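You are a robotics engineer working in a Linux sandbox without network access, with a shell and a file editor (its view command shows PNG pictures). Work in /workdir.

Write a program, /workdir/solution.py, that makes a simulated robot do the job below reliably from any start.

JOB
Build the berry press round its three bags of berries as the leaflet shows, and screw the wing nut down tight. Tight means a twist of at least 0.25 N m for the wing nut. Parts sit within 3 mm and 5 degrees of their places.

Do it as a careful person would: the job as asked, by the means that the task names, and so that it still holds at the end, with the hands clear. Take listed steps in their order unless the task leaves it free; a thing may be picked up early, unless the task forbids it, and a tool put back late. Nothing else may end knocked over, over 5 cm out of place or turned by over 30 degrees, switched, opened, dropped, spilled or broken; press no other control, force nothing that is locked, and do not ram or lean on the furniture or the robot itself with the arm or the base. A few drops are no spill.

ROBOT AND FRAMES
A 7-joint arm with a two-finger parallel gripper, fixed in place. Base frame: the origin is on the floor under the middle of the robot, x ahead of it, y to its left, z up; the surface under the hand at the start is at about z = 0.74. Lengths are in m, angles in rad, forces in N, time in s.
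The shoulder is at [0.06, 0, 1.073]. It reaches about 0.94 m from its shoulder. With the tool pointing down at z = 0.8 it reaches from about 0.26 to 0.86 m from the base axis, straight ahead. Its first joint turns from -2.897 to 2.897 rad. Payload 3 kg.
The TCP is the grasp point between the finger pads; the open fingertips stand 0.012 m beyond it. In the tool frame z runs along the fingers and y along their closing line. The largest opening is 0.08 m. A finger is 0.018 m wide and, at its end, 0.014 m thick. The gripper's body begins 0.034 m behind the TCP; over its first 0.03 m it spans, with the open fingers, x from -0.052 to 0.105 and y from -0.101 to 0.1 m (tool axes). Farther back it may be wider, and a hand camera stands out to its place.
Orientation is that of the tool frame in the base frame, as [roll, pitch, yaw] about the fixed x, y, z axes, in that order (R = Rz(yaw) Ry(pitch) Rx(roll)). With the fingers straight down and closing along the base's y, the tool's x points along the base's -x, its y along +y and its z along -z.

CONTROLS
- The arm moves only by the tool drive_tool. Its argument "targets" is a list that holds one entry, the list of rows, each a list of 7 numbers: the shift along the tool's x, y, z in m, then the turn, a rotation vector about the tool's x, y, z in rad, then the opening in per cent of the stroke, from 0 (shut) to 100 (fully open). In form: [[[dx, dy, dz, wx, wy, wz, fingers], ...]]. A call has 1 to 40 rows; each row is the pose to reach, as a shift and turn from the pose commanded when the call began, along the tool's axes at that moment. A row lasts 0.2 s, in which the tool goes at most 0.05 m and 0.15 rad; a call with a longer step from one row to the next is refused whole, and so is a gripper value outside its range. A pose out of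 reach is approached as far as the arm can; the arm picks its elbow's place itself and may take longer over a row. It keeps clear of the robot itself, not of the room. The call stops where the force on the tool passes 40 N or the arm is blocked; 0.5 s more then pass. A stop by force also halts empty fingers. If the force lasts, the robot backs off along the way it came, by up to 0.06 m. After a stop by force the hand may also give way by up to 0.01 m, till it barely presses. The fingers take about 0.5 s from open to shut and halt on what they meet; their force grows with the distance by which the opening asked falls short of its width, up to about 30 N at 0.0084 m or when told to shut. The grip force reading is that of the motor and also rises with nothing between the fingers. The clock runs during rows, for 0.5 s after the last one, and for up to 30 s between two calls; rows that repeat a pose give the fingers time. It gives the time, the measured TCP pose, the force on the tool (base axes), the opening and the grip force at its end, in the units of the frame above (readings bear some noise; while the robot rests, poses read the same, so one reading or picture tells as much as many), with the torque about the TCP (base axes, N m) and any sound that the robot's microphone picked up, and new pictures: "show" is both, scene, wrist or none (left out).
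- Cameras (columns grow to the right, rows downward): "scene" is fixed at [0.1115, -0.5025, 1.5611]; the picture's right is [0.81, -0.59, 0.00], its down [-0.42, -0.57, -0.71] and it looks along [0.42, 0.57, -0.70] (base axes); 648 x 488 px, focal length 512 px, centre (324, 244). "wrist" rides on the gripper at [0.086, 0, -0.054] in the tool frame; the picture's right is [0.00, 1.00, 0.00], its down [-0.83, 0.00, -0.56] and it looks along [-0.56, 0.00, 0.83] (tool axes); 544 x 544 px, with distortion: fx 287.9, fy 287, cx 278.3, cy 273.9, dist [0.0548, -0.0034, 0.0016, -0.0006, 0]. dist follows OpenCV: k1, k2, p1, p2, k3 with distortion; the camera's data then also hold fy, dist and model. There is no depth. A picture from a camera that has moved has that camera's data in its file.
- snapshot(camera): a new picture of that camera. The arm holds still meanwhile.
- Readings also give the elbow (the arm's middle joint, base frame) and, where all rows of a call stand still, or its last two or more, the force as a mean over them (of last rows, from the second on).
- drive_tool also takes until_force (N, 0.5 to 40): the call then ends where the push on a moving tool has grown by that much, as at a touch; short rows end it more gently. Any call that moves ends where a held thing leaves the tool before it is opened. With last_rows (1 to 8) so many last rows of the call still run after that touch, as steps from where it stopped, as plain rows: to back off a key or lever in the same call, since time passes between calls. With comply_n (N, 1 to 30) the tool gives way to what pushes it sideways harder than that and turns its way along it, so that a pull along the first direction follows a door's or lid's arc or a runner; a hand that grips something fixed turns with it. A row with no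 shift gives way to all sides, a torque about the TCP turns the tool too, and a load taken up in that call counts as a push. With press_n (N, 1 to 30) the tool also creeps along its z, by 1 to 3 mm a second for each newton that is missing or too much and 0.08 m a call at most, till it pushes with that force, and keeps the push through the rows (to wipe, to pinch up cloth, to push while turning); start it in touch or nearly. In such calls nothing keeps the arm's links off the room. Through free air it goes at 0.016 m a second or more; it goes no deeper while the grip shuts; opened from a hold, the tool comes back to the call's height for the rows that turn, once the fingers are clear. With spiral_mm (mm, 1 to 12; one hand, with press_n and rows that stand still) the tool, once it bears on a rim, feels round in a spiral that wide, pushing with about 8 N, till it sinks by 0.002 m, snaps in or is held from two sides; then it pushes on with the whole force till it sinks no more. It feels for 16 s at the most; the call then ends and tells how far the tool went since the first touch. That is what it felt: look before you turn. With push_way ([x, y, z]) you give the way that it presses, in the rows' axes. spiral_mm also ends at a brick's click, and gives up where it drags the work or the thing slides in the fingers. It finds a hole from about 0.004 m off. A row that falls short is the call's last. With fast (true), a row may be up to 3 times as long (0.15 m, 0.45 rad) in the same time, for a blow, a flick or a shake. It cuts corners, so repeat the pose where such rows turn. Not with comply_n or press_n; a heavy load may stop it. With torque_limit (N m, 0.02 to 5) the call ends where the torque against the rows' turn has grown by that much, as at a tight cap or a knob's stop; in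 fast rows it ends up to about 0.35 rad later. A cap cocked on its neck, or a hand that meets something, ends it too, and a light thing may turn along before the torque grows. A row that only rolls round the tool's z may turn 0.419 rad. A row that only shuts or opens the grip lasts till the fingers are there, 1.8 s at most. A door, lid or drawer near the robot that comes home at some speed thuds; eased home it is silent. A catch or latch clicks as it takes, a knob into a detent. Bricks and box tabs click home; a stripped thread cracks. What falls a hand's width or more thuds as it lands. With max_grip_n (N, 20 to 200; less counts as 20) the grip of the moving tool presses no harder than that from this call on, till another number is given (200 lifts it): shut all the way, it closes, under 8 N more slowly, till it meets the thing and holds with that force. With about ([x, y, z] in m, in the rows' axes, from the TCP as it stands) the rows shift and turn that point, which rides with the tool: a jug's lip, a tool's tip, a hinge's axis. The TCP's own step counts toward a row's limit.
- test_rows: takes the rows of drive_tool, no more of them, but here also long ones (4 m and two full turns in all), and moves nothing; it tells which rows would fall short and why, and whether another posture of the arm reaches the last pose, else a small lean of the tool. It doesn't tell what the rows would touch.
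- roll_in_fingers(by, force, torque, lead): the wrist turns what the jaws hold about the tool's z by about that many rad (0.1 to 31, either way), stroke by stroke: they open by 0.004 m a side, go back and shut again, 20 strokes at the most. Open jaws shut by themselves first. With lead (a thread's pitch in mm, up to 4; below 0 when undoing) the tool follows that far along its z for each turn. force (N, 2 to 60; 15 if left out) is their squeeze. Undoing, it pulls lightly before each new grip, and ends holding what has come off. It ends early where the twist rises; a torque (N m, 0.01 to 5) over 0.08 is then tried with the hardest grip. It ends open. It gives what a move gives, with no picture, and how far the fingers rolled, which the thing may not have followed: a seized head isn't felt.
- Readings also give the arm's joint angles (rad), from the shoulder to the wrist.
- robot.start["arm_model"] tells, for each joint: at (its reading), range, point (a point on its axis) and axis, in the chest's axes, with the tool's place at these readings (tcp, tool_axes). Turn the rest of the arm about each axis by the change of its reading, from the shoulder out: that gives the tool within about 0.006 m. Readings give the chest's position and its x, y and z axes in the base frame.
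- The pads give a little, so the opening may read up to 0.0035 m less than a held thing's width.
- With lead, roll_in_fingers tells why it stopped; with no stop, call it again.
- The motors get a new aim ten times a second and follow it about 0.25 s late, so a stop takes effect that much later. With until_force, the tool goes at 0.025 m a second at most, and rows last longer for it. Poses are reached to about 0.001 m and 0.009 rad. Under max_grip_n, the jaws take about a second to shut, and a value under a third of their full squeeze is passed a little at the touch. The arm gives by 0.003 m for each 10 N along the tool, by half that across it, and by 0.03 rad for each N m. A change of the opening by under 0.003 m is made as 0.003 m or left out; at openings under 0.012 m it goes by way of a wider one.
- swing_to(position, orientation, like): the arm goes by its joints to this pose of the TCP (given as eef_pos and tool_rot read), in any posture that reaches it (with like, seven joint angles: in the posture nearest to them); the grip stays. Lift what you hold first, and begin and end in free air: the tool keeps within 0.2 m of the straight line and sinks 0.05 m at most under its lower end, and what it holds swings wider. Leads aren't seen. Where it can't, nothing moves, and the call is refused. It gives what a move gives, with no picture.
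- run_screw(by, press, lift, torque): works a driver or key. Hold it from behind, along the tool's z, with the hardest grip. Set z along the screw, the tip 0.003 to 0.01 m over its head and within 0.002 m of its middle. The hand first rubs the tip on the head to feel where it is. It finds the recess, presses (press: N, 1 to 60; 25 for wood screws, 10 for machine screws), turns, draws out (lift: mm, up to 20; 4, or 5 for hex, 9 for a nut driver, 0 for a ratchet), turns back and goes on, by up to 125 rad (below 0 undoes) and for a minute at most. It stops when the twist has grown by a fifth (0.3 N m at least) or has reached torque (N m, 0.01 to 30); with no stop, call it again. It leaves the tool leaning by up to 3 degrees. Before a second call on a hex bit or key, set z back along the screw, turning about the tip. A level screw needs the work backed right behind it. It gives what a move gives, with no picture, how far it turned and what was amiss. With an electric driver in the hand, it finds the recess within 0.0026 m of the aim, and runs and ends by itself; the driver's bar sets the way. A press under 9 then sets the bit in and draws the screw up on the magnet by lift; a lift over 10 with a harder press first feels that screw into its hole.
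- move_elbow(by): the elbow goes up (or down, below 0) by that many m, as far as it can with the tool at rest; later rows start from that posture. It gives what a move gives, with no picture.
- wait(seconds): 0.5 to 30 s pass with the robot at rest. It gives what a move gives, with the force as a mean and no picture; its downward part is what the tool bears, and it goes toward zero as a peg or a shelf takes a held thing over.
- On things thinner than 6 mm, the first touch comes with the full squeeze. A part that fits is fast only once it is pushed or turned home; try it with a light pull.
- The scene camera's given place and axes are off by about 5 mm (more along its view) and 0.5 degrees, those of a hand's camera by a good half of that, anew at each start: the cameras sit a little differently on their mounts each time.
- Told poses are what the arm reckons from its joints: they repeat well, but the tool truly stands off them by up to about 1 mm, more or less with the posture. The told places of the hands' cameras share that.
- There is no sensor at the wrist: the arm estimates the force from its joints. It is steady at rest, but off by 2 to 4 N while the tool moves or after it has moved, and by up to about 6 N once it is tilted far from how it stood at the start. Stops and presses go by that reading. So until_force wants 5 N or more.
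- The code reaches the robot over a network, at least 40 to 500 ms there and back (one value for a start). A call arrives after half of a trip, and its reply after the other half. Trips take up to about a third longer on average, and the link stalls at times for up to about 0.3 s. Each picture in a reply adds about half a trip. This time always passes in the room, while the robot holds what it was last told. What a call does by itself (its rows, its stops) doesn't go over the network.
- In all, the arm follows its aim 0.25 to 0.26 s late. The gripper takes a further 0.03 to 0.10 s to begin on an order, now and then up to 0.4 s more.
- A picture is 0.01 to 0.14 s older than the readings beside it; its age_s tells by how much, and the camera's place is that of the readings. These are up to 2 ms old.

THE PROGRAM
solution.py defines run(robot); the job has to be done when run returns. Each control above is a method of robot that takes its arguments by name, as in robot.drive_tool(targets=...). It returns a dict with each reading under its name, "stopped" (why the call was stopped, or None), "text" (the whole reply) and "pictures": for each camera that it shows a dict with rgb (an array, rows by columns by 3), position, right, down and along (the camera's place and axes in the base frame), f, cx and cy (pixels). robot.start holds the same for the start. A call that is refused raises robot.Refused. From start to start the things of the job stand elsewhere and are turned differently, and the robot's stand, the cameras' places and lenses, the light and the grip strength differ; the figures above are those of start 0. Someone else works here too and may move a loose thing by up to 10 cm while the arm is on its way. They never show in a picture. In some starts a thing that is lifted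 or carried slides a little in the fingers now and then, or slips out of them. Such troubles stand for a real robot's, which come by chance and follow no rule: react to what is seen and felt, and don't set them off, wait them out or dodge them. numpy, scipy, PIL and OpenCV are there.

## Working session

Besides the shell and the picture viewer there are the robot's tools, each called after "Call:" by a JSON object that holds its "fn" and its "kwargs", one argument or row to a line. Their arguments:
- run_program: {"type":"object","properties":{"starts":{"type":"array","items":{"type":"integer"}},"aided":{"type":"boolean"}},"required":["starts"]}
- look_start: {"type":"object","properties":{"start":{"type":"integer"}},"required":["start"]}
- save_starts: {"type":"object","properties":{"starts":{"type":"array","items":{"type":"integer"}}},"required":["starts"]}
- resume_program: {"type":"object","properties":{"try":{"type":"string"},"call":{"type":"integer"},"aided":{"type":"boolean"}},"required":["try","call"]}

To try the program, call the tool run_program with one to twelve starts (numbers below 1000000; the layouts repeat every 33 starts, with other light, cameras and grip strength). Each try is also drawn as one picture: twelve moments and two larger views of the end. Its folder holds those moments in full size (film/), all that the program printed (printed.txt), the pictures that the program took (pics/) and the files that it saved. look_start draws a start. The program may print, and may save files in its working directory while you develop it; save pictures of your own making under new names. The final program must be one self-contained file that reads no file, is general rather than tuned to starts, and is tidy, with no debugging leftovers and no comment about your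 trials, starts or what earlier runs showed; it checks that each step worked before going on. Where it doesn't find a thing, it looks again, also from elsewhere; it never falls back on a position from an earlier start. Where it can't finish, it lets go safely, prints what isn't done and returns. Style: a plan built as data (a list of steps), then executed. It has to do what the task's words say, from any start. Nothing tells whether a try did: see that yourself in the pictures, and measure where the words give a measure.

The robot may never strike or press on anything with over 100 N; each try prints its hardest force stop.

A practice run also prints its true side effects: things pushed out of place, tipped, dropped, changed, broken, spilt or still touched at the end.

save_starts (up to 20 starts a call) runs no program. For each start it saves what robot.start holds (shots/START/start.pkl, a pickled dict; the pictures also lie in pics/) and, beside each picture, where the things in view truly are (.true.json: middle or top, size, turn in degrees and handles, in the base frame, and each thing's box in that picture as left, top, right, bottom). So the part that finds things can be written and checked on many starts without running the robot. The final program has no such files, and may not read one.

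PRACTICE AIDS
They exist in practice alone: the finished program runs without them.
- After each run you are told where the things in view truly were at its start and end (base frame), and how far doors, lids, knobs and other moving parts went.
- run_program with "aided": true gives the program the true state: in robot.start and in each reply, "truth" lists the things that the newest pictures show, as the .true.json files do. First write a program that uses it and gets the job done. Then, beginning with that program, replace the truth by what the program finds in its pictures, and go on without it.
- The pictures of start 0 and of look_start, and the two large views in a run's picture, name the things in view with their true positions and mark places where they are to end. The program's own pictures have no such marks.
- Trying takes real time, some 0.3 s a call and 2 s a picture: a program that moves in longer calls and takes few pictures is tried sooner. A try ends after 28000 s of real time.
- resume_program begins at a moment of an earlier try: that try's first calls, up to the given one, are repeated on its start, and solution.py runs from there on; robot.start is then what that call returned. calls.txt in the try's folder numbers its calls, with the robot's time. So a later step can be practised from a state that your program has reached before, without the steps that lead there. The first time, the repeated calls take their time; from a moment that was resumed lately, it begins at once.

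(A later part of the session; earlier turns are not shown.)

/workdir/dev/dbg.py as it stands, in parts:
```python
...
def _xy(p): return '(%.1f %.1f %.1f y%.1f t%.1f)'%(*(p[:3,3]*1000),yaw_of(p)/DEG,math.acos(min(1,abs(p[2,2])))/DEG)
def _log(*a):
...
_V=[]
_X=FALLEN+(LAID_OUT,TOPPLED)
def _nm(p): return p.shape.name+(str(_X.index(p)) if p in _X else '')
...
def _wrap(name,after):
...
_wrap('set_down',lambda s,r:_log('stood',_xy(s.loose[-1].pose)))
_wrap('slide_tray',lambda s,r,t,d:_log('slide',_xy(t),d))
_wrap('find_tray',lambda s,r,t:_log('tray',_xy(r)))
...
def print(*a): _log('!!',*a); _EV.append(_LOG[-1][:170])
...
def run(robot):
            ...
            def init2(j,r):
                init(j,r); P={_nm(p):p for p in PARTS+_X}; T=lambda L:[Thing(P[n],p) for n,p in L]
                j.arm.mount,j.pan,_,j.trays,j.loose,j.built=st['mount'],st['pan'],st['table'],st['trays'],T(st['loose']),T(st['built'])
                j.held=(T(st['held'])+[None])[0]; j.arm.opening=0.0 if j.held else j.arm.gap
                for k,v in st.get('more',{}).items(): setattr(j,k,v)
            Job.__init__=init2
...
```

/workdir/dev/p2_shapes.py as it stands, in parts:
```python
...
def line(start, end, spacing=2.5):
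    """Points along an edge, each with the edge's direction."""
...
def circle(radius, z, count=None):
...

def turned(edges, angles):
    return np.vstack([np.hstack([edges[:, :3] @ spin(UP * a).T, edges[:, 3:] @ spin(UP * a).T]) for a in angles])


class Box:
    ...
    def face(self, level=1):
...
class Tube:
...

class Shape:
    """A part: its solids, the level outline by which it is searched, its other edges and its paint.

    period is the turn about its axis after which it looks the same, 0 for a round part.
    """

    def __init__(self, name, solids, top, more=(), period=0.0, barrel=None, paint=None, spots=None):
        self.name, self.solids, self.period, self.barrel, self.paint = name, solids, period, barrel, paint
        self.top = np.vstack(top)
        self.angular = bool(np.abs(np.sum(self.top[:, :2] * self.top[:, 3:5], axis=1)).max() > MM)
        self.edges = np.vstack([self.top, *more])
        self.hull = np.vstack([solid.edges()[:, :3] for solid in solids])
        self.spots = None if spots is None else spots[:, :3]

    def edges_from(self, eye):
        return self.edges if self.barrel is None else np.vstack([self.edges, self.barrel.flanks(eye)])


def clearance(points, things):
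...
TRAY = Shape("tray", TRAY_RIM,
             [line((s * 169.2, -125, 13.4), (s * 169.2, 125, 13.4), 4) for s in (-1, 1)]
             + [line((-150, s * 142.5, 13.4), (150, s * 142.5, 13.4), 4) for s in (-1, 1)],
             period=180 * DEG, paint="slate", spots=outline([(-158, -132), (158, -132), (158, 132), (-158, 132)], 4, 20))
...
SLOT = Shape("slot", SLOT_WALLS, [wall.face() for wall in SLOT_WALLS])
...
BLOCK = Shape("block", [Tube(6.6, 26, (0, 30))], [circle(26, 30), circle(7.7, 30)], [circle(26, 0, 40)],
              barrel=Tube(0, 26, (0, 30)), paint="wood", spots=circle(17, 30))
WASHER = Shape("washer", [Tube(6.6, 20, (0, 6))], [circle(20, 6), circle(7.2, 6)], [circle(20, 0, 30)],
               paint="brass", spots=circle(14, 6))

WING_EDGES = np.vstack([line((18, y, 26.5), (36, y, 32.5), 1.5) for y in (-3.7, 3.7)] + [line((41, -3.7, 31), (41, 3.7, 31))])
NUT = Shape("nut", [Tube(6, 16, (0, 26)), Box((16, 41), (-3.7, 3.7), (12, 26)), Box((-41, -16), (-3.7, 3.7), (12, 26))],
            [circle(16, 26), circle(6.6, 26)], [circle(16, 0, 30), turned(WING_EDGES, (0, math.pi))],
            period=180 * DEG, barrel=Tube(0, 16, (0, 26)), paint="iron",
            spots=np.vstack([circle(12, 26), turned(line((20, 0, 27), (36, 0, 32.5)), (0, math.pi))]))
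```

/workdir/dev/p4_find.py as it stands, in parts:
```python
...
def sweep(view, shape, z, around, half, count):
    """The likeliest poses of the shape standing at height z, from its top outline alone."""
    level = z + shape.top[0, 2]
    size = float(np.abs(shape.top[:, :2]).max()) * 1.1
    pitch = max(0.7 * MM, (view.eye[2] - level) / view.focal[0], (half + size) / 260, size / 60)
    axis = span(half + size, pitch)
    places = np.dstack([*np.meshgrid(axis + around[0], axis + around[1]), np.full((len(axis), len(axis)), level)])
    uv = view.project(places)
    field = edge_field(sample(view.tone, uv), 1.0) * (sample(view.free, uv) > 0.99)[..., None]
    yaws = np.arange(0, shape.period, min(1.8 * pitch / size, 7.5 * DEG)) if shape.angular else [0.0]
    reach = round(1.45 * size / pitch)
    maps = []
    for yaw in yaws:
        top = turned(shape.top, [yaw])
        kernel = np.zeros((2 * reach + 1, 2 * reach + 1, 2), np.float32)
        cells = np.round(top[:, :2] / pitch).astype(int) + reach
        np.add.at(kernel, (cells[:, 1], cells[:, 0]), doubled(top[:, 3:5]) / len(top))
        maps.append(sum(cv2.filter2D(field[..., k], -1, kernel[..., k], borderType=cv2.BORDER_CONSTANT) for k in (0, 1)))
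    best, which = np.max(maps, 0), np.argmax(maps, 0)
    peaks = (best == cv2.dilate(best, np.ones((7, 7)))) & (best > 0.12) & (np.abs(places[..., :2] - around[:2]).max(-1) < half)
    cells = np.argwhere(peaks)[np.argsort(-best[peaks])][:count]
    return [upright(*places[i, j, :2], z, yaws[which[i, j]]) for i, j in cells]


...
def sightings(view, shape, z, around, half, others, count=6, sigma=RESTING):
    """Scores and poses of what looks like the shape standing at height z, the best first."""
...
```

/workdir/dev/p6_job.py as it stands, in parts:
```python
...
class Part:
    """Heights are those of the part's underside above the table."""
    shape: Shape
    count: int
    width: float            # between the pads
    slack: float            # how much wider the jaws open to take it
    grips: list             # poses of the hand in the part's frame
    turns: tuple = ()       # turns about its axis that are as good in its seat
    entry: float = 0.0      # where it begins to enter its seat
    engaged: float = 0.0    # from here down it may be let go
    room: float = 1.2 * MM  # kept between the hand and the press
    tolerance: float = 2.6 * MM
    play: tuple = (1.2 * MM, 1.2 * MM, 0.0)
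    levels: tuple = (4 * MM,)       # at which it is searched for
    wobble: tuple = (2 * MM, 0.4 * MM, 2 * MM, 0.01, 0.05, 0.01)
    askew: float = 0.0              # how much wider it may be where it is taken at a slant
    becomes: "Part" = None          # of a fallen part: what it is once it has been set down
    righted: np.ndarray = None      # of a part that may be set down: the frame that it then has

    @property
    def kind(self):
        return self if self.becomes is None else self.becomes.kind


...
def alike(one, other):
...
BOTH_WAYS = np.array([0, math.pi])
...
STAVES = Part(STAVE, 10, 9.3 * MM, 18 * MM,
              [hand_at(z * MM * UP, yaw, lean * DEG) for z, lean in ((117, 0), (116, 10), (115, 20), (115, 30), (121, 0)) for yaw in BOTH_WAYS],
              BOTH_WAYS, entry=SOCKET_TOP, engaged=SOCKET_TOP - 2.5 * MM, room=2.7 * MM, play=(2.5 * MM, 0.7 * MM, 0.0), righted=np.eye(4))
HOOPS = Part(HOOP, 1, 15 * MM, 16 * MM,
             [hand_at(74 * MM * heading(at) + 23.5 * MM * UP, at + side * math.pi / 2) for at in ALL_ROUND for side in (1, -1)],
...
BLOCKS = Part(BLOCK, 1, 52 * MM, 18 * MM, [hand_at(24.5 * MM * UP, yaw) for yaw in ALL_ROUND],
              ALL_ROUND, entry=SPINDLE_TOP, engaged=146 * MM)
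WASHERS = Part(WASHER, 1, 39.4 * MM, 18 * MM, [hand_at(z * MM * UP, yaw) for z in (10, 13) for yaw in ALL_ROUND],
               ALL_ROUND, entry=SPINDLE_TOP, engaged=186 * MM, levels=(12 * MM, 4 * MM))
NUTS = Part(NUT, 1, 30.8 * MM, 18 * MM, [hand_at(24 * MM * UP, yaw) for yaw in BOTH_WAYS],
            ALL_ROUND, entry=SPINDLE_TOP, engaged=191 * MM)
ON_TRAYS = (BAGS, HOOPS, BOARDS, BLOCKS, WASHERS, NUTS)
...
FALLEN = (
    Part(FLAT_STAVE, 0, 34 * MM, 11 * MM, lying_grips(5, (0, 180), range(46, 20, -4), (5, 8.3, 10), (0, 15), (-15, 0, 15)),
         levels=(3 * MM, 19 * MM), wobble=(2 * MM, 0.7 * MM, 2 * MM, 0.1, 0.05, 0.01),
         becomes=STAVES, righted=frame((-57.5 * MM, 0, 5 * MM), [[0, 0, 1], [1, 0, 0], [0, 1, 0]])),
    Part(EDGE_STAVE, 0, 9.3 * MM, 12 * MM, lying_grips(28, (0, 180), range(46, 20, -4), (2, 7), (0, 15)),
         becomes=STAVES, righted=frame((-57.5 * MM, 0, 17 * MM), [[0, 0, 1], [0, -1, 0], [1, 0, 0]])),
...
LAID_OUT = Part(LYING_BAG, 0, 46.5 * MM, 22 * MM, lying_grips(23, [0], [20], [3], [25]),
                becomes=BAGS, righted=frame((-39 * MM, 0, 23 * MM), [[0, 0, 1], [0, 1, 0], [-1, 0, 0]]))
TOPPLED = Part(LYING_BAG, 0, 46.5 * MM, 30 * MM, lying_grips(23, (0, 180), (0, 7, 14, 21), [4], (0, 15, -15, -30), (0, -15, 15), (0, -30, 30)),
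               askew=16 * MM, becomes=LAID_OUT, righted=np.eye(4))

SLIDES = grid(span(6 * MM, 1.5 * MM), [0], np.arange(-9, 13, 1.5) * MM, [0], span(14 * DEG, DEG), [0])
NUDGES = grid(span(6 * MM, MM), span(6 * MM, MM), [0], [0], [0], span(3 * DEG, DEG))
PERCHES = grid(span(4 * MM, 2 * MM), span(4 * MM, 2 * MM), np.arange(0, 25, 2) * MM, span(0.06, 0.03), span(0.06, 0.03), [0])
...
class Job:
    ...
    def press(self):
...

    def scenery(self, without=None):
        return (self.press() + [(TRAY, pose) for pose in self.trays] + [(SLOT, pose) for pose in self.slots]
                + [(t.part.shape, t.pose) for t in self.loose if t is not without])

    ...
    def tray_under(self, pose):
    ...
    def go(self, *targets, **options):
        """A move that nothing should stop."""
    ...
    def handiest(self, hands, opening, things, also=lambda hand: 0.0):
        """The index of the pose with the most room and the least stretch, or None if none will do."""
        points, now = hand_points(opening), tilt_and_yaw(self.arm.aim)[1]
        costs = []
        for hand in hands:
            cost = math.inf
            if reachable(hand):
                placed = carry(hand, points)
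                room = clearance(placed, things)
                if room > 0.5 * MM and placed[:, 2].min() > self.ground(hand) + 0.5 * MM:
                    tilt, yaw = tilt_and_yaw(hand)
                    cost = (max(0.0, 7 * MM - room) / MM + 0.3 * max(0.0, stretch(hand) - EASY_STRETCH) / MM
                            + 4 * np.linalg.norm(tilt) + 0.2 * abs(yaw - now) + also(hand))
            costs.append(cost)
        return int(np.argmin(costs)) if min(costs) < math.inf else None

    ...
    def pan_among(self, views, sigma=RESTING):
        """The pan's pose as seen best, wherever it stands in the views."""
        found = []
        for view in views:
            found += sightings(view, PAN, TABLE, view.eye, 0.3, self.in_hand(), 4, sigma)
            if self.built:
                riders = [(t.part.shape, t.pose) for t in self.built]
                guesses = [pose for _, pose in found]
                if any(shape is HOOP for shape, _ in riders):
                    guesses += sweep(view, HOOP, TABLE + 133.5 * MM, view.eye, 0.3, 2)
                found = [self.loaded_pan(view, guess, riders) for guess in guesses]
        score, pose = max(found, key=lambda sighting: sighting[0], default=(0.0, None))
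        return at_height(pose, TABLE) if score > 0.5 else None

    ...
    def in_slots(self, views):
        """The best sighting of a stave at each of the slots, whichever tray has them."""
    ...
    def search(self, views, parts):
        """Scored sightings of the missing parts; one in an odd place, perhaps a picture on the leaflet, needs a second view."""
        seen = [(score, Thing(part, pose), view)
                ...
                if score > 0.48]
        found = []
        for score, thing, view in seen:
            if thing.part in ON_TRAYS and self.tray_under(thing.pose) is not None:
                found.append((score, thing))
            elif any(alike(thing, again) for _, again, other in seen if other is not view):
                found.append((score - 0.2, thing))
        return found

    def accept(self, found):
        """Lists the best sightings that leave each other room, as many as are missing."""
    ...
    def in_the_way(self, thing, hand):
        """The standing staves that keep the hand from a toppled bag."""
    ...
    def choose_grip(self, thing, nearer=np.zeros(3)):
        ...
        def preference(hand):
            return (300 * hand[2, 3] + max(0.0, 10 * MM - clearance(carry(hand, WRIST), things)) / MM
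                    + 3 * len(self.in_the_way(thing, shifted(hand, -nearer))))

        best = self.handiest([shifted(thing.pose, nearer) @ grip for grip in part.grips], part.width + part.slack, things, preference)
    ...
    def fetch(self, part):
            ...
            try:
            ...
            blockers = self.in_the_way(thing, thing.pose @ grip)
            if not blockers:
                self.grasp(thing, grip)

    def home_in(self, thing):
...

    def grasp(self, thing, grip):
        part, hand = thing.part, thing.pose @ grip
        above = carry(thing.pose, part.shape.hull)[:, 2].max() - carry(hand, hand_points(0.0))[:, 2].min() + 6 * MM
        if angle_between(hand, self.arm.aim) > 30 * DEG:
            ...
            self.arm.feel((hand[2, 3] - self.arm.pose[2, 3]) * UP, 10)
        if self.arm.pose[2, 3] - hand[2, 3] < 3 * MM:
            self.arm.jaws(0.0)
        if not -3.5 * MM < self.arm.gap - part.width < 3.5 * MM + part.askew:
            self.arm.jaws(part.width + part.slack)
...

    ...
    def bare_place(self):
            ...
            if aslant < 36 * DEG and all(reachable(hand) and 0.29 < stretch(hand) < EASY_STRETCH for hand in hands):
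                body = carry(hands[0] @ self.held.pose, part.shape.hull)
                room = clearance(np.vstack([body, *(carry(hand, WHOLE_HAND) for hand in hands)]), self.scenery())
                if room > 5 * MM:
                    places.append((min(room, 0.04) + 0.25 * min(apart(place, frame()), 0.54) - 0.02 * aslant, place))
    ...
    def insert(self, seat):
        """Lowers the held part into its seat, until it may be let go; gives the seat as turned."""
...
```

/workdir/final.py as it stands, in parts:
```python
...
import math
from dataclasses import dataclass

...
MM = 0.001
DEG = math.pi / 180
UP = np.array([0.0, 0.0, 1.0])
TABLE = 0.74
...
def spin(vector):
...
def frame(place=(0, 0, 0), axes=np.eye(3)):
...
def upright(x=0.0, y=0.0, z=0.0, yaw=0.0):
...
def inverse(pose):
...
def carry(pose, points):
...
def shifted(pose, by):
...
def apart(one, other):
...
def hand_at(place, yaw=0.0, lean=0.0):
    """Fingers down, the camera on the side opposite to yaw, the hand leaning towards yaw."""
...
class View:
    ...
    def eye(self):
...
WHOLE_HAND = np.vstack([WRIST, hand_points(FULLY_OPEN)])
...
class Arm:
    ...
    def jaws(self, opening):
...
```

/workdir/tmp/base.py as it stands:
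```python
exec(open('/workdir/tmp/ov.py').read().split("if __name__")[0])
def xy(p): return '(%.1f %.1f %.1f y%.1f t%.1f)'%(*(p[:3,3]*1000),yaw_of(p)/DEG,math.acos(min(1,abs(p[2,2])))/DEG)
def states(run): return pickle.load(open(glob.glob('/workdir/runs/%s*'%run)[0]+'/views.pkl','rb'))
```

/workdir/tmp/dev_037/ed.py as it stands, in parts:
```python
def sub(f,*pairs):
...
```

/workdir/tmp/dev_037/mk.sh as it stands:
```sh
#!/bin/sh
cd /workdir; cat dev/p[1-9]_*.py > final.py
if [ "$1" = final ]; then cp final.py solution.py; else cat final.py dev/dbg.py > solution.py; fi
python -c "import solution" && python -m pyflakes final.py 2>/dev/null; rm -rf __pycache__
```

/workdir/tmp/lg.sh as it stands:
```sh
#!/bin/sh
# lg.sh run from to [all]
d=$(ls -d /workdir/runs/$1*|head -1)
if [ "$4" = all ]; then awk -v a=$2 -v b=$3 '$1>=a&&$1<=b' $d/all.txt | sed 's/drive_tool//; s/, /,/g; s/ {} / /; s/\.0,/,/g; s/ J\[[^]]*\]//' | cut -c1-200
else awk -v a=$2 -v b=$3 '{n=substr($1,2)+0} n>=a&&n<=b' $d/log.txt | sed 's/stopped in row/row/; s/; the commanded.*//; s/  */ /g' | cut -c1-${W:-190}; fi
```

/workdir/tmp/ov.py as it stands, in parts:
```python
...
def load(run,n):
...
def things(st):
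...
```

```bash
cd /workdir; grep -h -o "the [a-z ]* slipped out" runs/0{27,32,37,40}_*/log.txt | sort | uniq -c; for p in hoop board block washer nut; do echo $p: $(grep -l "the $p slipped" runs/*/log.txt | cut -d/ -f2); done; grep -h -o "the [a-z ]* is not where it was seen" runs/0{27,32,37,40}_*/log.txt | sort | uniq -c; grep -n "slots\|misses" dev/*.py tmp/l2.py tmp/mc2.py | cut -c1-170; cp -r dev tmp/dev_040
```

```text
      3 the bag slipped out
      2 the board slipped out
      4 the nut slipped out
     10 the stave slipped out
      2 the washer slipped out
hoop: 022_start19
board: 027_start25 040_start130
block:
washer: 027_start23 040_start130
nut: 027_start26 037_start120 040_start136
      4 the bag is not where it was seen
      2 the block is not where it was seen
      2 the board is not where it was seen
      2 the nut is not where it was seen
     10 the stave is not where it was seen
dev/dbg.py:32:    _V.append(dict(n=_N[0],hand=v.hand,mount=v.mount,gap=s.gap,pan=j.pan,table=TABLE,trays=list(j.trays),more=dict(slots=list(j.slots),dropped_at=j.dropped_
dev/p6_job.py:32:    misses: int = 0
dev/p6_job.py:115:        self.slots = []         # the holders from which staves were taken
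dev/p6_job.py:125:        return (self.press() + [(TRAY, pose) for pose in self.trays] + [(SLOT, pose) for pose in self.slots]
dev/p6_job.py:262:        self.accept(self.in_slots(views) + self.search(views, ON_TRAYS))
dev/p6_job.py:269:    def in_slots(self, views):
dev/p6_job.py:270:        """The best sighting of a stave at each of the slots, whichever tray has them."""
dev/p6_job.py:310:        fixed = self.press() + [(TRAY, pose) for pose in self.trays] + [(SLOT, pose) for pose in self.slots]
dev/p6_job.py:417:        return min(things, key=lambda t: (t.part is not part, t.misses, apart(t.pose, frame(SHOULDER)) * (-1 if part is BAGS else 1)))
dev/p6_job.py:487:            thing.misses += 1
dev/p6_job.py:492:        if part is STAVES and self.tray_under(thing.pose) is not None and not any(apart(thing.pose, slot) < 0.04 for slot in self.slots):
dev/p6_job.py:493:            self.slots.append(thing.pose)
dev/p6_job.py:556:        self.slots = [moved @ inverse(tray) @ slot if apart(slot, tray) < 0.2 else slot for slot in self.slots]
tmp/l2.py:12:    j.pan,j.trays,j.slots,j.built=st['pan'],st['trays'],st['more']['slots'],[Thing(P[n],p) for n,p in st['built']]
tmp/l2.py:18:    F=j.lying_in(views,place); fixed=j.press()+[(TRAY,p) for p in j.trays]+[(SLOT,p) for p in j.slots]
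tmp/mc2.py:10:    j=Job.__new__(Job); j.arm=A; j.pan=st['pan']; j.trays=sorted(st['trays'],key=lambda t:t[1,3]); j.slots=[]; j.held=None
tmp/mc2.py:37:            j.slots.append(w[0].pose); n,s=move(w[0],gs); out+=' stave'+s
```

```bash
cd /workdir; for r in 027_start23 027_start26 037_start120 027_start25 022_start19; do echo == $r; n=$(grep -n "\(nut\|washer\|board\|hoop\) slipped" runs/$r/log.txt | head -1 | cut -d: -f1); sed -n "$((n-2)),$((n+16))p" runs/$r/log.txt | grep -v "track\|held (" | cut -c1-170; done
```

```text
== 027_start23
[327 626s]   close True washer (577.1 -278.9 750.1 y-0.0 t0.0) hand (577.3 -282.7 832.0 y-70.0 t0.2)
[332 634s]   stop {} [0.5765, -0.2788, 0.8874] F [-1.7, 1.2, -0.6] T [-0.24, -0.17, 0.06] gap 0.0 stopped in row 3: the held thing left the tool; the commanded pose is no
[332 635s] !! put the washer on the block: the washer slipped out of the fingers
[336 640s]   tri washer 0.87 (576.8 -282.0 751.9 y0.0 t1.3)
[336 640s]   tri washer 0.33 (575.3 -286.0 737.1 y-0.0 t0.7)
[336 640s]   tri washer 0.87 (576.8 -282.0 751.9 y0.0 t1.4)
[336 640s]   tri washer 0.34 (575.0 -282.7 731.8 y0.0 t5.9)
[336 640s]   close True washer (576.7 -281.9 751.9 y-0.0 t0.0) hand (577.0 -278.9 830.2 y-70.1 t0.1)
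[345 658s]   in (-0.1 -0.5 2.3 y0.2 t0.1) F [-2.0, -0.5, -1.3]
[348 662s] STEP start the wing nut on the spindle
[352 669s]   tri nut 0.72 (490.2 -272.1 743.3 y99.1 t1.3)
[352 669s]   tri nut 0.13 (481.5 -285.6 734.4 y120.7 t4.6)
[352 669s]   close True nut (490.5 -272.2 744.0 y98.6 t0.0) hand (490.4 -275.4 838.2 y-81.8 t0.1)
== 027_start26
[329 646s]   close True nut (503.4 -277.9 744.0 y93.5 t0.0) hand (507.4 -279.0 838.4 y-86.6 t0.2)
[335 656s]   stop {} [0.5029, -0.2782, 0.8028] F [-1.7, 0.5, 0.3] T [-0.21, -0.04, 0.05] gap 0.0 stopped in row 1: the held thing left the tool; the commanded pose is now
[335 656s] !! start the wing nut on the spindle: the nut slipped out of the fingers
[339 662s]   tri nut 0.72 (505.1 -277.7 744.1 y93.8 t0.8)
[339 662s]   tri nut 0.13 (498.9 -297.8 742.5 y43.5 t1.1)
[339 662s]   close True nut (505.4 -277.7 744.0 y93.6 t0.0) hand (503.2 -277.4 837.8 y-86.5 t0.2)
[343 668s]   stop {} [0.506, -0.2773, 0.7929] F [0.2, 0.6, 0.5] T [-0.08, -0.05, 0.1] gap 0.0 stopped in row 3: the held thing left the tool; the commanded pose is now th
[343 670s] !! start the wing nut on the spindle: the nut slipped out of the fingers
[347 676s]   tri nut 0.76 (501.6 -277.0 742.5 y92.7 t0.9)
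[347 676s]   tri nut 0.12 (491.0 -299.6 745.2 y35.1 t3.4)
[347 676s]   close True nut (501.9 -277.7 744.0 y92.5 t0.0) hand (504.7 -277.7 837.7 y-86.6 t0.2)
[358 696s]   stop {'until_force': 9.0} [0.5848, 0.1154, 0.9525] F [-0.6, -0.6, 0.5] T [-0.1, -0.1, 0.06] gap 0.0305 stopped in row 10: touch; the commanded pose now lies 
[358 698s]   in (-0.0 -0.2 10.4 y0.0 t0.3) F [-0.6, -0.6, 0.5]
[362 707s] STEP screw the wing nut down tight
== 037_start120
[338 662s]   close True nut (447.9 -248.2 744.0 y77.1 t0.0) hand (449.8 -246.6 837.8 y-102.7 t0.1)
[346 675s]   stop {} [0.4477, -0.2483, 0.9003] F [0.2, 0.9, -0.7] T [-0.08, 0.06, 0.08] gap 0.0 stopped in row 3: the held thing left the tool; the commanded pose is now 
[346 677s] !! start the wing nut on the spindle: the nut slipped out of the fingers
[350 682s]   tri nut 0.76 (452.4 -249.4 743.3 y76.0 t0.9)
[350 682s]   tri nut 0.11 (447.2 -262.0 730.6 y-1.0 t7.0)
[350 682s]   close True nut (452.4 -249.9 744.0 y75.6 t0.0) hand (447.9 -248.1 837.8 y-103.1 t0.1)
[359 698s]   stop {'until_force': 9.0} [0.5664, 0.1504, 0.9518] F [-0.2, -1.2, -0.7] T [0.22, -0.05, 0.2] gap 0.0302 stopped in row 9: touch; the commanded pose now lies 
[359 701s]   in (-0.2 -0.0 10.2 y-0.1 t0.2) F [-0.2, -1.2, -0.7]
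[363 709s] STEP screw the wing nut down tight
== 027_start25
[318 609s]   close True board (482.8 -57.1 744.0 y93.0 t0.0) hand (482.1 -26.4 841.5 y-87.1 t0.1)
[323 616s]   stop {} [0.4809, -0.0267, 0.909] F [0.2, 0.5, 1.4] T [-0.06, 0.06, -0.12] gap 0.0 stopped in row 4: the held thing left the tool; the commanded pose is now t
[323 617s] !! lay the board on the bags: the board slipped out of the fingers
[327 622s]   tri board 0.90 (483.5 -42.3 743.8 y92.0 t0.4)
[327 622s]   tri board 0.28 (468.8 -47.8 757.5 y87.1 t3.6)
[327 622s]   close True board (483.6 -42.3 744.0 y92.0 t0.0) hand (480.9 -26.7 840.2 y-87.1 t0.1)
[338 646s]   in (-0.2 -0.5 -0.1 y-0.1 t0.0) F [-2.6, 0.0, 7.5]
[341 650s] STEP put the block on the board
[345 657s]   tri block 0.83 (659.2 -201.3 744.1 y0.0 t0.2)
[345 657s]   tri block 0.33 (658.0 -206.2 725.4 y-0.0 t2.6)
[345 657s]   close True block (659.1 -201.2 744.0 y-0.0 t0.0) hand (658.7 -200.8 837.7 y-49.8 t0.1)
[355 678s]   in (0.5 0.1 0.4 y0.1 t0.2) F [-2.5, -0.3, 7.8]
== 022_start19
[253 474s]   close True hoop (620.1 -93.2 744.5 y0.0 t0.0) hand (563.9 -46.1 837.1 y-130.3 t0.1)
[257 480s]   stop {} [0.5631, -0.0453, 0.7929] F [0.9, -0.9, 0.1] T [-0.05, 0.08, -0.01] gap 0.0 stopped in row 3: the held thing left the tool; the commanded pose is now
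[257 481s] !! put the hoop over the staves: the hoop slipped out of the fingers
[259 483s]   close True hoop (618.5 -90.1 744.5 y0.0 t0.0) hand (563.3 -45.6 837.5 y-129.7 t0.1)
[270 501s]   in (1.5 0.1 5.4 y-0.2 t0.3) F [-0.4, -0.8, 6.9]
[273 505s] STEP lay the board on the bags
[275 510s]   close True board (461.2 -70.6 744.5 y88.0 t0.0) hand (462.4 -41.1 841.8 y-91.8 t0.1)
[283 529s]   in (-0.3 -0.6 -0.4 y-0.0 t0.2) F [-1.3, -0.5, 5.5]
[286 533s] STEP put the block on the board
[288 538s]   close True block (623.0 -230.2 744.5 y0.0 t0.0) hand (623.1 -230.8 839.6 y-80.1 t0.1)
```

```bash
cd /workdir; export OMP_NUM_THREADS=1; cat dev/ed.py; python - <<'E'
import sys; sys.path.insert(0,'dev')
from ed import *
sub('p2_shapes.py',
('''def turned(edges, angles):
    return np.vstack([np.hstack([edges[:, :3] @ spin(UP * a).T, edges[:, 3:] @ spin(UP * a).T]) for a in angles])
''','''def placed(pose, edges):
    return np.hstack([carry(pose, edges[:, :3]), edges[:, 3:] @ pose[:3, :3].T])


def turned(edges, angles):
    return np.vstack([placed(upright(yaw=angle), edges) for angle in angles])
'''),
('''class Shape:
''','''class Slanted:
    """A solid in another pose."""

    def __init__(self, solid, pose):
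        self.solid, self.pose, self.back = solid, pose, inverse(pose)

    def edges(self):
        return placed(self.pose, self.solid.edges())

    def distance(self, points):
        return self.solid.distance(carry(self.back, points))

    def hides(self, eye, points, skin):
        return self.solid.hides(carry(self.back, eye), carry(self.back, points), skin)

    def flanks(self, eye):
        return placed(self.pose, self.solid.flanks(carry(self.back, eye)))


class Shape:
'''),
('''WING_EDGES =''','''PEDESTAL = Shape("pedestal", [Tube(0, 12, (-8, 0))], [circle(12, 0)])      # under the washer on its tray

WING_EDGES ='''),
)
s=open('dev/p2_shapes.py').read().rstrip('\n')+'''
WING_FACE = [(16, 5), (36.5, 11.5), (38.5, 14), (41, 27), (39.5, 30.5), (36, 32), (16, 26)]
WING_FACES = np.vstack([line((side * x0, 3.7, z0), (side * x1, 3.7, z1), 1.5)
                        for side in (1, -1) for (x0, z0), (x1, z1) in zip(WING_FACE, WING_FACE[1:])])


def tumbled(shape, pitch, roll=0, more=()):
    """The shape resting on its barrel, tipped back by pitch so that its underside faces x; in degrees."""
    radius, height = shape.barrel.outer / MM, shape.barrel.high / MM
    pose = frame(axes=spin([0, -pitch * DEG, 0])) @ upright(z=-shape.barrel.high / 2, yaw=(roll - 90) * DEG)
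    pose = shifted(pose, -carry(pose, shape.barrel.edges()[:, :3])[:, 2].min() * UP)
    edges = np.vstack([*(circle(r, z) for r in (radius, 6.6) for z in (0, height)), *more])
    lying = Shape("lying " + shape.name, [Slanted(solid, pose) for solid in shape.solids], [placed(pose, edges)], period=360 * DEG,
                  barrel=Slanted(shape.barrel, pose), paint=shape.paint, spots=placed(pose, circle(radius, height / 2)))
    edges = lying.edges_from(UP)
    lying.top = edges[~np.any([solid.hides(UP, edges[:, :3], 0.3 * MM) for solid in lying.solids], 0)]
    return lying


LYING_BLOCK = tumbled(BLOCK, 90)
LYING_NUTS = [tumbled(NUT, 90, roll, [WING_FACES]) for roll in (0, -12, 12)]
UPSET_NUT = tumbled(NUT, 154, 0, [WING_FACES])


'''
open('dev/p2_shapes.py','w').write(s)
sub('p4_find.py',('level = z + shape.top[0, 2]','level = z + shape.top[:, 2].mean()'))
sub('p6_job.py',
('from dataclasses','from dataclasses') if False else ('''    becomes: "Part" = None          # of a fallen part: what it is once it has been set down
    righted: np.ndarray = None      # of a part that may be set down: the frame that it then has
''','''    holder: Shape = None            # what stays on the tray where it is taken
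    becomes: "Part" = None          # of a fallen part: what it is once it has been set down or tipped over
    righted: np.ndarray = None      # the frame that it then has
'''),
('    misses: int = 0\n','    missed: tuple = ()      # the hand\'s poses in which the fingers missed it\n'),
('play=(2.5 * MM, 0.7 * MM, 0.0), righted=np.eye(4))','play=(2.5 * MM, 0.7 * MM, 0.0),\n              holder=SLOT, righted=np.eye(4))'),
('WASHERS = Part(WASHER, 1, 39.4 * MM, 18 * MM','WASHERS = Part(WASHER, 1, 39.4 * MM, 7.5 * MM'),
('levels=(12 * MM, 4 * MM))','levels=(12 * MM, 4 * MM), holder=PEDESTAL)'),
('''
SLIDES = grid''','''

def rear_corner(shape):
    return shape.hull[np.argmax(shape.hull @ [-0.1, 0, 1])] * [1, 0, 1]


def to_tip(shape, becomes, landing):
    """A tumbled part that one pad, set behind its upper rear corner, tips over its front edge."""
    place = rear_corner(shape) + (31 * MM - TIPPING_GAP, 0, 7 * MM)
    return Part(shape, 0, 32 * MM, 30 * MM, [hand_at(place, yaw + math.pi / 2) for yaw in BOTH_WAYS], becomes=becomes, righted=landing)


def to_lay_out(shape, width, becomes):
    """A part on its side, taken by its two faces."""
    grips = [hand_at((rear_corner(shape)[2] - 8 * MM) * UP, yaw + math.pi / 2) for yaw in BOTH_WAYS]
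    return Part(shape, 0, width, 16 * MM, grips, becomes=becomes, righted=shape.barrel.pose @ becomes.shape.barrel.back)


# The block or the nut on its side is laid out in the open and tipped upright there; a nut on its wings is first tipped onto its side.
TIPPING_GAP = 5 * MM
LAID_BLOCK = to_tip(LYING_BLOCK, BLOCKS, upright(41 * MM))
LAID_NUT = to_tip(LYING_NUTS[0], NUTS, upright(29 * MM, yaw=math.pi / 2))
ON_SIDE = (*(to_lay_out(shape, 25.5 * MM, LAID_NUT) for shape in LYING_NUTS), to_lay_out(LYING_BLOCK, 29.5 * MM, LAID_BLOCK))
ON_WINGS = to_tip(UPSET_NUT, ON_SIDE[0], upright(22 * MM))

SLIDES = grid'''),
("self.slots = []         # the holders from which staves were taken","self.holders = []       # shapes and poses of the holders from which parts were taken"),
('''        return (self.press() + [(TRAY, pose) for pose in self.trays] + [(SLOT, pose) for pose in self.slots]
                + [(t.part.shape, t.pose) for t in self.loose if t is not without])
''','''        return self.fixtures() + [(t.part.shape, t.pose) for t in self.loose if t is not without]
'''),
('''    def scenery(self''','''    def fixtures(self):
        return self.press() + [(TRAY, pose) for pose in self.trays] + self.holders

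    def scenery(self'''),
("        fixed = self.press() + [(TRAY, pose) for pose in self.trays] + [(SLOT, pose) for pose in self.slots]\n","        fixed = self.fixtures()\n"),
('''        self.accept(self.in_slots(views) + self.search(views, ON_TRAYS))
        self.accept(self.search(views, (STAVES, TOPPLED)))
''','''        found = self.in_slots(views) + self.search(views, ON_TRAYS)
        self.accept([(score, thing) for score, thing in found if self.tray_under(thing.pose) is not None])
        self.accept(found + self.search(views, (STAVES, TOPPLED, *ON_SIDE, ON_WINGS)))
'''),
('''        found = []
        for score, thing, view in seen:
''','''        found, far_end = [], max((tray[0, 3] + 0.2 for tray in self.trays), default=math.inf)
        for score, thing, view in seen:
'''),
("            elif any(alike(thing, again)","            elif thing.pose[0, 3] < far_end and any(alike(thing, again)"),
("t.misses,","len(t.missed),"),
("thing.misses += 1","thing.missed += (hand,)"),
("                    + 3 * len(self.in_the_way(thing, shifted(hand, -nearer))))","                    + 3 * len(self.in_the_way(thing, shifted(hand, -nearer)))\n                    + 8 * sum((hand[:3, 1] @ missed[:3, 1]) ** 2 for missed in thing.missed))"),
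('''            if not blockers:
                self.grasp(thing, grip)
''','''            if thing.part in (LAID_BLOCK, LAID_NUT, ON_WINGS):
                self.tip_over(thing, grip)
            elif not blockers:
                self.grasp(thing, grip)
'''),
('''    def grasp(self, thing, grip):
        part, hand = thing.part, thing.pose @ grip
        above = carry(thing.pose, part.shape.hull)[:, 2].max()''','''    def lower_onto(self, thing, hand):
        """Brings the open fingers down beside the thing; tells whether they got there."""
        above = carry(thing.pose, thing.part.shape.hull)[:, 2].max()'''),
('''        if self.arm.pose[2, 3] - hand[2, 3] < 3 * MM:
            self.arm.jaws(0.0)
''','''        return self.arm.pose[2, 3] - hand[2, 3] < 3 * MM

    def grasp(self, thing, grip):
        part, hand = thing.part, thing.pose @ grip
        if self.lower_onto(thing, hand):
            self.arm.jaws(0.0)
'''),
('''        if part is STAVES and self.tray_under(thing.pose) is not None and not any(apart(thing.pose, slot) < 0.04 for slot in self.slots):
            self.slots.append(thing.pose)
        self.go(shifted(self.arm.aim, 0.025 * UP), step=0.01, rest=0)
''','''        if part.holder and self.tray_under(thing.pose) is not None and all(apart(thing.pose, pose) > 0.04 for _, pose in self.holders):
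            self.holders.append((part.holder, thing.pose))
        self.go(shifted(self.arm.aim, 0.025 * UP), step=0.01, rest=0)

    def tip_over(self, thing, grip):
        """Leads the part's upper rear corner along an arc about its front edge, until it falls onto its next face."""
        lever = rear_corner(thing.part.shape) * [2, 0, 1] - 5 * MM * UP
        arc = [spin([0, angle, 0]) @ lever - lever + (TIPPING_GAP, 0, 0) for angle in np.arange(0, 57, 8) * DEG]
        if self.lower_onto(thing, thing.pose @ grip):
            self.go(*(thing.pose @ shifted(grip, by) for by in arc), step=2 * MM, rest=0)
        self.go(shifted(self.arm.aim, 0.05 * UP), step=0.02)
        thing.part, thing.pose = thing.part.becomes, thing.pose @ thing.part.righted
'''),
('''                body = carry(hands[0] @ self.held.pose, part.shape.hull)
                room = clearance(np.vstack([body, *(carry(hand, WHOLE_HAND) for hand in hands)]), self.scenery())
''','''                points = np.vstack([carry(hands[0] @ self.held.pose, part.shape.hull), *(carry(hand, WHOLE_HAND) for hand in hands)])
                run_out = (0.0, 0.03, 0.06) if part in ON_SIDE else (0.0,)
                room = min(clearance(points + ahead * place[:3, 0], self.scenery()) for ahead in run_out)
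'''),
("        self.slots = [moved @ inverse(tray) @ slot if apart(slot, tray) < 0.2 else slot for slot in self.slots]","        self.holders = [(shape, moved @ inverse(tray) @ pose if apart(pose, tray) < 0.2 else pose) for shape, pose in self.holders]"),
("                placed = carry(hand, points)\n                room = clearance(placed, things)\n                if room > 0.5 * MM and placed[:, 2]","                body = carry(hand, points)\n                room = clearance(body, things)\n                if room > 0.5 * MM and body[:, 2]"),
)
sub('dbg.py',("more=dict(slots=list(j.slots),","more=dict(holders=[(s.name,p) for s,p in j.holders],"),
("_X=FALLEN+(LAID_OUT,TOPPLED)","_X=FALLEN+(LAID_OUT,TOPPLED,LAID_BLOCK,LAID_NUT,*ON_SIDE,ON_WINGS)"),
("                for k,v in st.get('more',{}).items(): setattr(j,k,v)","                m=st.get('more',{}); j.dropped_at=m.get('dropped_at'); j.holders=[(SLOT,p) for p in m.get('slots',[])]+[({'slot':SLOT,'pedestal':PEDESTAL}[n],p) for n,p in m.get('holders',[])]"),
("_wrap('slide_tray'","_wrap('tip_over',lambda s,r,t,g:_log('tipped',_nm(t.part),_xy(t.pose)))\n_wrap('slide_tray'"))
E
sed -i "s/^SH={p.shape.name.*/SH={p.shape.name:p.shape for p in PARTS}; SH.update({p.shape.name+str(i):p.shape for i,p in enumerate(FALLEN+(LAID_OUT,TOPPLED,LAID_BLOCK,LAID_NUT,*ON_SIDE,ON_WINGS))})/" tmp/ov.py
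dev/mk.sh; cat > tmp/n3.py <<'E'
exec(open('/workdir/tmp/base.py').read())
import time
run=sys.argv[1]; ns=[int(a) for a in sys.argv[2:]]
for p in (LAID_BLOCK,LAID_NUT,*ON_SIDE,ON_WINGS): print(p.shape.name,len(p.shape.top),len(p.shape.edges),np.round(rear_corner(p.shape)*1e3,1),np.round(p.grips[0][:3,3]*1e3,1),xy(p.righted))
for n in ns:
    v,st=load(run,n); T=things(st)[:1+len(st['built'])]
    for k,p in enumerate((*ON_SIDE,ON_WINGS,NUTS,BLOCKS)):
        t=time.process_time(); f=sightings(v,p.shape,TABLE+4*MM,v.eye,0.3,T,6)
        print(n,k,p.shape.name,['%.2f %s'%(s,xy(q)) for s,q in f[:2] if s>0.3],'%.1fs'%(time.process_time()-t))
E
python tmp/n3.py 040_start136 366 368 372 374 376
```

```text
def sub(f,*pairs):
    f='/workdir/dev/'+f; s=open(f).read()
    for a,b in pairs:
        assert s.count(a)==1,(f,a,s.count(a)); s=s.replace(a,b)
    open(f,'w').write(s)
def cut(f,start,end,new):
    f='/workdir/dev/'+f; s=open(f).read(); assert s.count(start)==1,(start,s.count(start)); a=s.index(start); b=s.index(end,a+1) if end else len(s)
    open(f,'w').write(s[:a]+new+s[b:])
lying block 100 154 [-15.  -0.  52.] [11.  0. 59.] (41.0 0.0 0.0 y0.0 t0.0)
lying nut 204 200 [-13.   0.  32.] [13.  0. 39.] (29.0 0.0 0.0 y90.0 t0.0)
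lying nut 204 200 [-13.   0.  32.] [ 0.  0. 24.] (0.0 0.0 0.0 y0.0 t0.0)
lying nut 199 200 [-13.   0.  32.] [ 0.  0. 24.] (0.0 3.3 0.3 y-0.0 t12.0)
lying nut 197 200 [-13.   0.  32.] [ 0.  0. 24.] (0.0 -3.3 0.4 y0.0 t12.0)
lying block 100 154 [-15.  -0.  52.] [ 0.  0. 44.] (0.0 0.0 0.0 y0.0 t0.0)
lying nut 184 200 [-8.7  0.  37.4] [17.3  0.  44.4] (22.0 0.0 0.0 y0.0 t0.0)
366 0 lying nut ['0.68 (494.7 -234.6 744.0 y149.1 t0.0)', '0.38 (833.6 90.9 744.0 y-0.2 t0.0)'] 3.1s
366 1 lying nut ['0.68 (495.0 -234.6 744.0 y151.0 t0.0)', '0.36 (833.4 90.5 744.0 y4.0 t0.0)'] 3.1s
366 2 lying nut ['0.53 (494.7 -233.8 744.0 y147.0 t0.0)'] 3.1s
366 3 lying block ['0.33 (678.6 88.3 744.0 y-31.5 t0.0)'] 1.3s
366 4 lying nut [] 3.2s
366 5 nut ['0.39 (851.4 52.4 744.0 y16.4 t0.0)'] 0.2s
366 6 block [] 0.2s
368 0 lying nut [] 3.0s
368 1 lying nut [] 3.0s
368 2 lying nut [] 3.1s
368 3 lying block [] 1.2s
368 4 lying nut [] 3.1s
368 5 nut [] 0.2s
368 6 block [] 0.2s
372 0 lying nut ['0.67 (494.2 -234.8 744.0 y148.2 t0.0)', '0.31 (488.0 -255.0 744.0 y-13.5 t0.0)'] 3.1s
372 1 lying nut ['0.57 (494.0 -235.3 744.0 y147.7 t0.0)', '0.34 (521.6 -248.8 744.0 y-27.7 t0.0)'] 3.1s
372 2 lying nut ['0.62 (494.8 -234.1 744.0 y148.8 t0.0)', '0.33 (488.0 -255.5 744.0 y-14.0 t0.0)'] 3.1s
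372 3 lying block ['0.55 (485.4 -381.7 744.0 y-0.1 t0.0)', '0.48 (485.4 -372.0 744.0 y0.0 t0.0)'] 1.5s
372 4 lying nut [] 3.2s
372 5 nut ['0.35 (496.2 -234.9 744.0 y58.1 t0.0)'] 0.2s
372 6 block [] 0.2s
374 0 lying nut [] 3.0s
374 1 lying nut [] 3.0s
374 2 lying nut [] 3.0s
374 3 lying block ['0.45 (485.7 195.2 744.0 y0.0 t0.0)', '0.35 (484.7 161.5 744.0 y-0.8 t0.0)'] 1.5s
374 4 lying nut [] 3.1s
374 5 nut [] 0.2s
374 6 block [] 0.2s
376 0 lying nut [] 3.2s
376 1 lying nut [] 3.1s
376 2 lying nut [] 3.2s
376 3 lying block ['0.38 (627.6 265.7 744.0 y86.0 t0.0)', '0.37 (487.2 131.2 744.0 y1.7 t0.0)'] 1.6s
376 4 lying nut ['0.34 (648.1 304.1 744.0 y-90.4 t0.0)', '0.31 (540.8 296.9 744.0 y-83.2 t0.0)'] 3.2s
376 5 nut ['0.32 (498.7 522.2 744.0 y67.1 t0.0)'] 0.2s
376 6 block [] 0.2s
```

```bash
cd /workdir; export OMP_NUM_THREADS=1; python - <<'E'
import sys; sys.path.insert(0,'dev')
from ed import *
sub('p6_job.py',
("ON_WINGS = to_tip(UPSET_NUT, ON_SIDE[0], upright(22 * MM))\n","ON_WINGS = to_tip(UPSET_NUT, ON_SIDE[0], upright(22 * MM))\nTUMBLED = (*ON_SIDE, ON_WINGS)\n"),
("(STAVES, TOPPLED, *ON_SIDE, ON_WINGS)","(STAVES, TOPPLED, *TUMBLED)"),
("if thing.part in ON_TRAYS and self.tray_under","if thing.part in ON_TRAYS + TUMBLED and self.tray_under"))
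E
python dev/res.py 040_start136 364 'start the wing'
```

```text
/workdir/runs/040_start136 state of view 364 held [] built 17 loose 1
```

Call:
{"fn": "resume_program", "kwargs": {
  "try": "040_start136",
  "call": 364
}}

```text
start 136: the program ran to its end; ended at 1956 s after 333 calls; force stops 0; side effects: none; picture: runs/042_start136/film.png
truly, at the start (base frame, m): berry press pan middle [0.585, 0.15, 0.837], turned -97.0 degrees; muslin berry bag middle [0.688, 0.556, 0.783], turned -85.0 degrees; muslin berry bag middle [0.695, 0.466, 0.783], turned -85.0 degrees; muslin berry bag middle [0.702, 0.376, 0.783], turned -85.0 degrees; press stave middle [0.508, 0.551, 0.801], turned -85.0 degrees; press stave middle [0.512, 0.501, 0.801], turned -85.0 degrees; press stave middle [0.516, 0.452, 0.801], turned -85.0 degrees; press stave middle [0.52, 0.402, 0.801], turned -85.0 degrees; press stave middle [0.524, 0.352, 0.801], turned -85.0 degrees; press stave middle [0.593, 0.558, 0.801], turned -85.0 degrees; press stave middle [0.597, 0.508, 0.801], turned -85.0 degrees; press stave middle [0.601, 0.458, 0.801], turned -85.0 degrees; press stave middle [0.605, 0.408, 0.801], turned -85.0 degrees; press stave middle [0.609, 0.359, 0.801], turned -85.0 degrees; basket hoop middle [0.638, -0.118, 0.754], turned -94.0 degrees; pressing board middle [0.48, -0.09, 0.758], turned -94.0 degrees
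truly, at the end (base frame, m): berry press pan middle [0.585, 0.15, 0.837], turned -97.0 degrees; muslin berry bag middle [0.635, 0.144, 0.815], turned 113.0 degrees; muslin berry bag middle [0.587, 0.18, 0.815], turned 38.0 degrees; press stave middle [0.629, 0.212, 0.833], turned -115.0 degrees; press stave middle [0.652, 0.101, 0.833], turned -43.0 degrees; press stave middle [0.571, 0.085, 0.833], turned -115.0 degrees; press stave middle [0.539, 0.114, 0.833], turned -152.0 degrees; press stave middle [0.531, 0.157, 0.833], turned -7.0 degrees; press stave middle [0.551, 0.194, 0.834], turned -43.0 degrees; press stave middle [0.587, 0.217, 0.833], turned -79.0 degrees; press stave middle [0.661, 0.182, 0.833], turned -151.0 degrees; press stave middle [0.67, 0.14, 0.833], turned -6.0 degrees; press stave middle [0.614, 0.08, 0.833], turned -79.0 degrees; basket hoop middle [0.601, 0.148, 0.884], turned -91.0 degrees; pressing board middle [0.601, 0.149, 0.868], turned -97.0 degrees; pressing block middle [0.601, 0.149, 0.897], turned -90.0 degrees
[552 1373s] !! start the wing nut on the spindle: no nut is to be seen
[576 1481s] !! start the wing nut on the spindle: no nut is to be seen
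[625 1682s] !! start the wing nut on the spindle: the nut is not where it was seen
[647 1754s] !! start the wing nut on the spindle: no nut is to be seen
[696 1953s] !! start the wing nut on the spindle: the nut is not where it was seen
[697 1956s] !! Not done: start the wing nut on the spindle; screw the wing nut down tight; leave the other tray where it stood
cpu 2190
```

```bash
cd /workdir; W=200 tmp/lg.sh 042 360 460 | grep -v "track"; python dev/res.py 040_start130 378 'put the washer'
```

```text
[365 0s] stop {'seconds': 0.5} [0.4672, -0.2275, 0.8379] F [1.5, 1.6, 0.8] T [-0.14, 0.26, -0.02] gap 0.0484 
[366 738s] STEP start the wing nut on the spindle
[370 743s] tri nut 0.19 (487.5 -239.8 747.3 y28.7 t1.4)
[370 743s] tri nut 0.13 (485.7 -248.9 742.3 y21.3 t2.0)
[370 743s] close False nut (467.3 -227.3 744.0 y86.0 t0.0) hand (467.5 -227.2 837.6 y-94.1 t0.0)
[370 743s] !! start the wing nut on the spindle: the nut is not where it was seen
[376 756s] stock True pan (600.5 148.0 740.0 y174.1 t0.0) trays ['(565.8 -159.3 740.0 y-3.9 t0.0)', '(590.5 457.7 740.0 y5.0 t0.0)'] ['lying nut6(494 -235 744)']
[380 795s] tri lying nut 0.75 (493.8 -235.1 745.0 y149.4 t1.6)
[380 795s] tri lying nut 0.21 (513.2 -254.2 745.8 y-105.9 t5.3)
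[380 795s] close True lying nut (494.1 -234.9 744.0 y149.2 t0.0) hand (493.6 -234.4 838.2 y-120.8 t0.1)
[388 820s] stop {'until_force': 7} [0.3002, 0.45, 0.7634] F [0.9, 0.3, 3.3] T [-0.16, 0.13, -0.03] gap 0.0261 row 6: touch
[391 826s] stood (300.0 450.0 740.0 y-110.0 t0.0)
[395 831s] tri lying nut 0.75 (299.8 450.3 740.3 y-109.4 t2.2)
[395 831s] tri lying nut 0.22 (315.4 445.3 732.6 y-89.8 t0.5)
[395 831s] close True lying nut (300.0 450.1 740.0 y-109.8 t0.0) hand (295.2 438.2 848.5 y-19.9 t0.1)
[400 846s] tipped nut (290.2 422.8 740.0 y-19.8 t0.0)
[404 851s] tri nut 0.15 (304.4 443.2 744.1 y78.5 t2.8)
[404 851s] tri nut 0.10 (293.1 447.6 739.6 y76.5 t1.7)
[404 851s] close False nut (290.2 422.8 740.0 y-19.8 t0.0) hand (290.8 422.9 833.9 y-19.9 t0.1)
[404 851s] !! start the wing nut on the spindle: the nut is not where it was seen
[410 863s] stock False pan (600.5 148.0 740.0 y174.1 t0.0) trays ['(566.3 -159.2 740.0 y-3.9 t0.0)', '(590.1 457.3 740.0 y4.7 t0.0)'] []
[426 923s] stock True pan (600.5 148.0 740.0 y174.1 t0.0) trays ['(567.2 -159.2 740.0 y-3.9 t0.0)', '(590.1 457.3 740.0 y4.7 t0.0)'] ['lying nut6(301 442 744)']
[430 962s] stop {'position': [0.30523828790321916, 0.4357271877520357, 1.153], 'orientation': [-3.141592653589793, 0.0, -2.0834328696958107], 'like': [1.0581597838939822, 0.2, 0.0, 1.8, 0.0, 1.1, -2.2
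[432 969s] tri lying nut 0.75 (298.5 446.2 740.3 y-110.4 t2.4)
[432 969s] tri lying nut 0.10 (315.6 440.6 748.0 y-99.3 t4.5)
[432 969s] tri lying nut 0.75 (298.5 446.2 740.3 y-110.4 t2.3)
[432 969s] tri lying nut 0.14 (338.3 440.7 715.9 y-92.2 t2.7)
[432 969s] close True lying nut (298.5 445.8 740.0 y-110.1 t0.0) hand (300.8 443.9 838.5 y159.8 t0.3)
[443 1000s] stop {'until_force': 7} [0.2994, 0.4506, 0.7637] F [-0.3, 1.1, 2.0] T [-0.31, 0.15, -0.03] gap 0.0261 row 6: touch
[446 1008s] stood (300.0 450.0 740.0 y70.0 t0.0)
[450 1012s] tri lying nut 0.74 (298.8 450.9 739.7 y70.2 t3.1)
[450 1012s] tri lying nut 0.18 (315.1 457.1 738.3 y-164.5 t3.4)
[450 1012s] close True lying nut (298.8 450.9 739.7 y70.2 t3.1) hand (304.3 462.9 849.0 y-20.3 t0.1)
[454 1025s] tipped nut (308.6 478.2 739.9 y160.3 t3.1)
[458 1030s] tri nut 0.16 (296.9 454.7 742.9 y72.1 t0.7)
[458 1030s] tri nut 0.20 (305.6 455.2 740.4 y76.5 t2.0)
[458 1030s] close False nut (308.6 478.2 739.9 y160.3 t3.1) hand (309.5 477.4 833.8 y-19.8 t3.1)
[458 1030s] !! start the wing nut on the spindle: the nut is not where it was seen
/workdir/runs/040_start130 state of view 378 held [] built 16 loose 2
```

Call:
{"fn": "resume_program", "kwargs": {
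  "try": "040_start130",
  "call": 378
}}

```text
start 130: the program ran to its end; ended at 1057 s after 135 calls; force stops 0; side effects: none; picture: runs/043_start130/film.png
truly, at the start (base frame, m): berry press pan middle [0.594, 0.152, 0.837], turned -91.0 degrees; muslin berry bag middle [0.704, 0.54, 0.783], turned -94.0 degrees; muslin berry bag middle [0.698, 0.451, 0.783], turned -94.0 degrees; muslin berry bag middle [0.691, 0.361, 0.783], turned -94.0 degrees; press stave middle [0.525, 0.563, 0.801], turned -94.0 degrees; press stave middle [0.522, 0.513, 0.801], turned -94.0 degrees; press stave middle [0.518, 0.463, 0.801], turned -94.0 degrees; press stave middle [0.515, 0.414, 0.801], turned -94.0 degrees; press stave middle [0.511, 0.364, 0.801], turned -94.0 degrees; press stave middle [0.61, 0.557, 0.801], turned -94.0 degrees; press stave middle [0.606, 0.507, 0.801], turned -94.0 degrees; press stave middle [0.603, 0.457, 0.801], turned -94.0 degrees; press stave middle [0.599, 0.408, 0.801], turned -94.0 degrees; press stave middle [0.596, 0.358, 0.801], turned -94.0 degrees; basket hoop middle [0.621, -0.095, 0.754], turned -87.0 degrees; pressing board middle [0.46, -0.087, 0.758], turned -87.0 degrees
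truly, at the end (base frame, m): berry press pan middle [0.594, 0.152, 0.837], turned -91.0 degrees; muslin berry bag middle [0.644, 0.152, 0.815], turned 155.0 degrees; muslin berry bag middle [0.591, 0.183, 0.815], turned -34.0 degrees; press stave middle [0.631, 0.218, 0.833], turned -109.0 degrees; press stave middle [0.679, 0.151, 0.833], turned -1.0 degrees; press stave middle [0.63, 0.085, 0.833], turned 107.0 degrees; press stave middle [0.552, 0.112, 0.833], turned -145.0 degrees; press stave middle [0.539, 0.152, 0.834], turned 180.0 degrees; press stave middle [0.554, 0.192, 0.834], turned 143.0 degrees; press stave middle [0.588, 0.219, 0.833], turned -72.0 degrees; press stave middle [0.665, 0.192, 0.833], turned -145.0 degrees; press stave middle [0.664, 0.111, 0.834], turned -37.0 degrees; press stave middle [0.586, 0.086, 0.833], turned -108.0 degrees; basket hoop middle [0.611, 0.152, 0.884], turned -85.0 degrees; pressing board middle [0.608, 0.151, 0.868], turned -90.0 degrees; pressing block middle [0.609, 0.151, 0.897], turned -89.0 degrees
[513 1057s] !! The press is built and the wing nut is tight.
cpu 5
```

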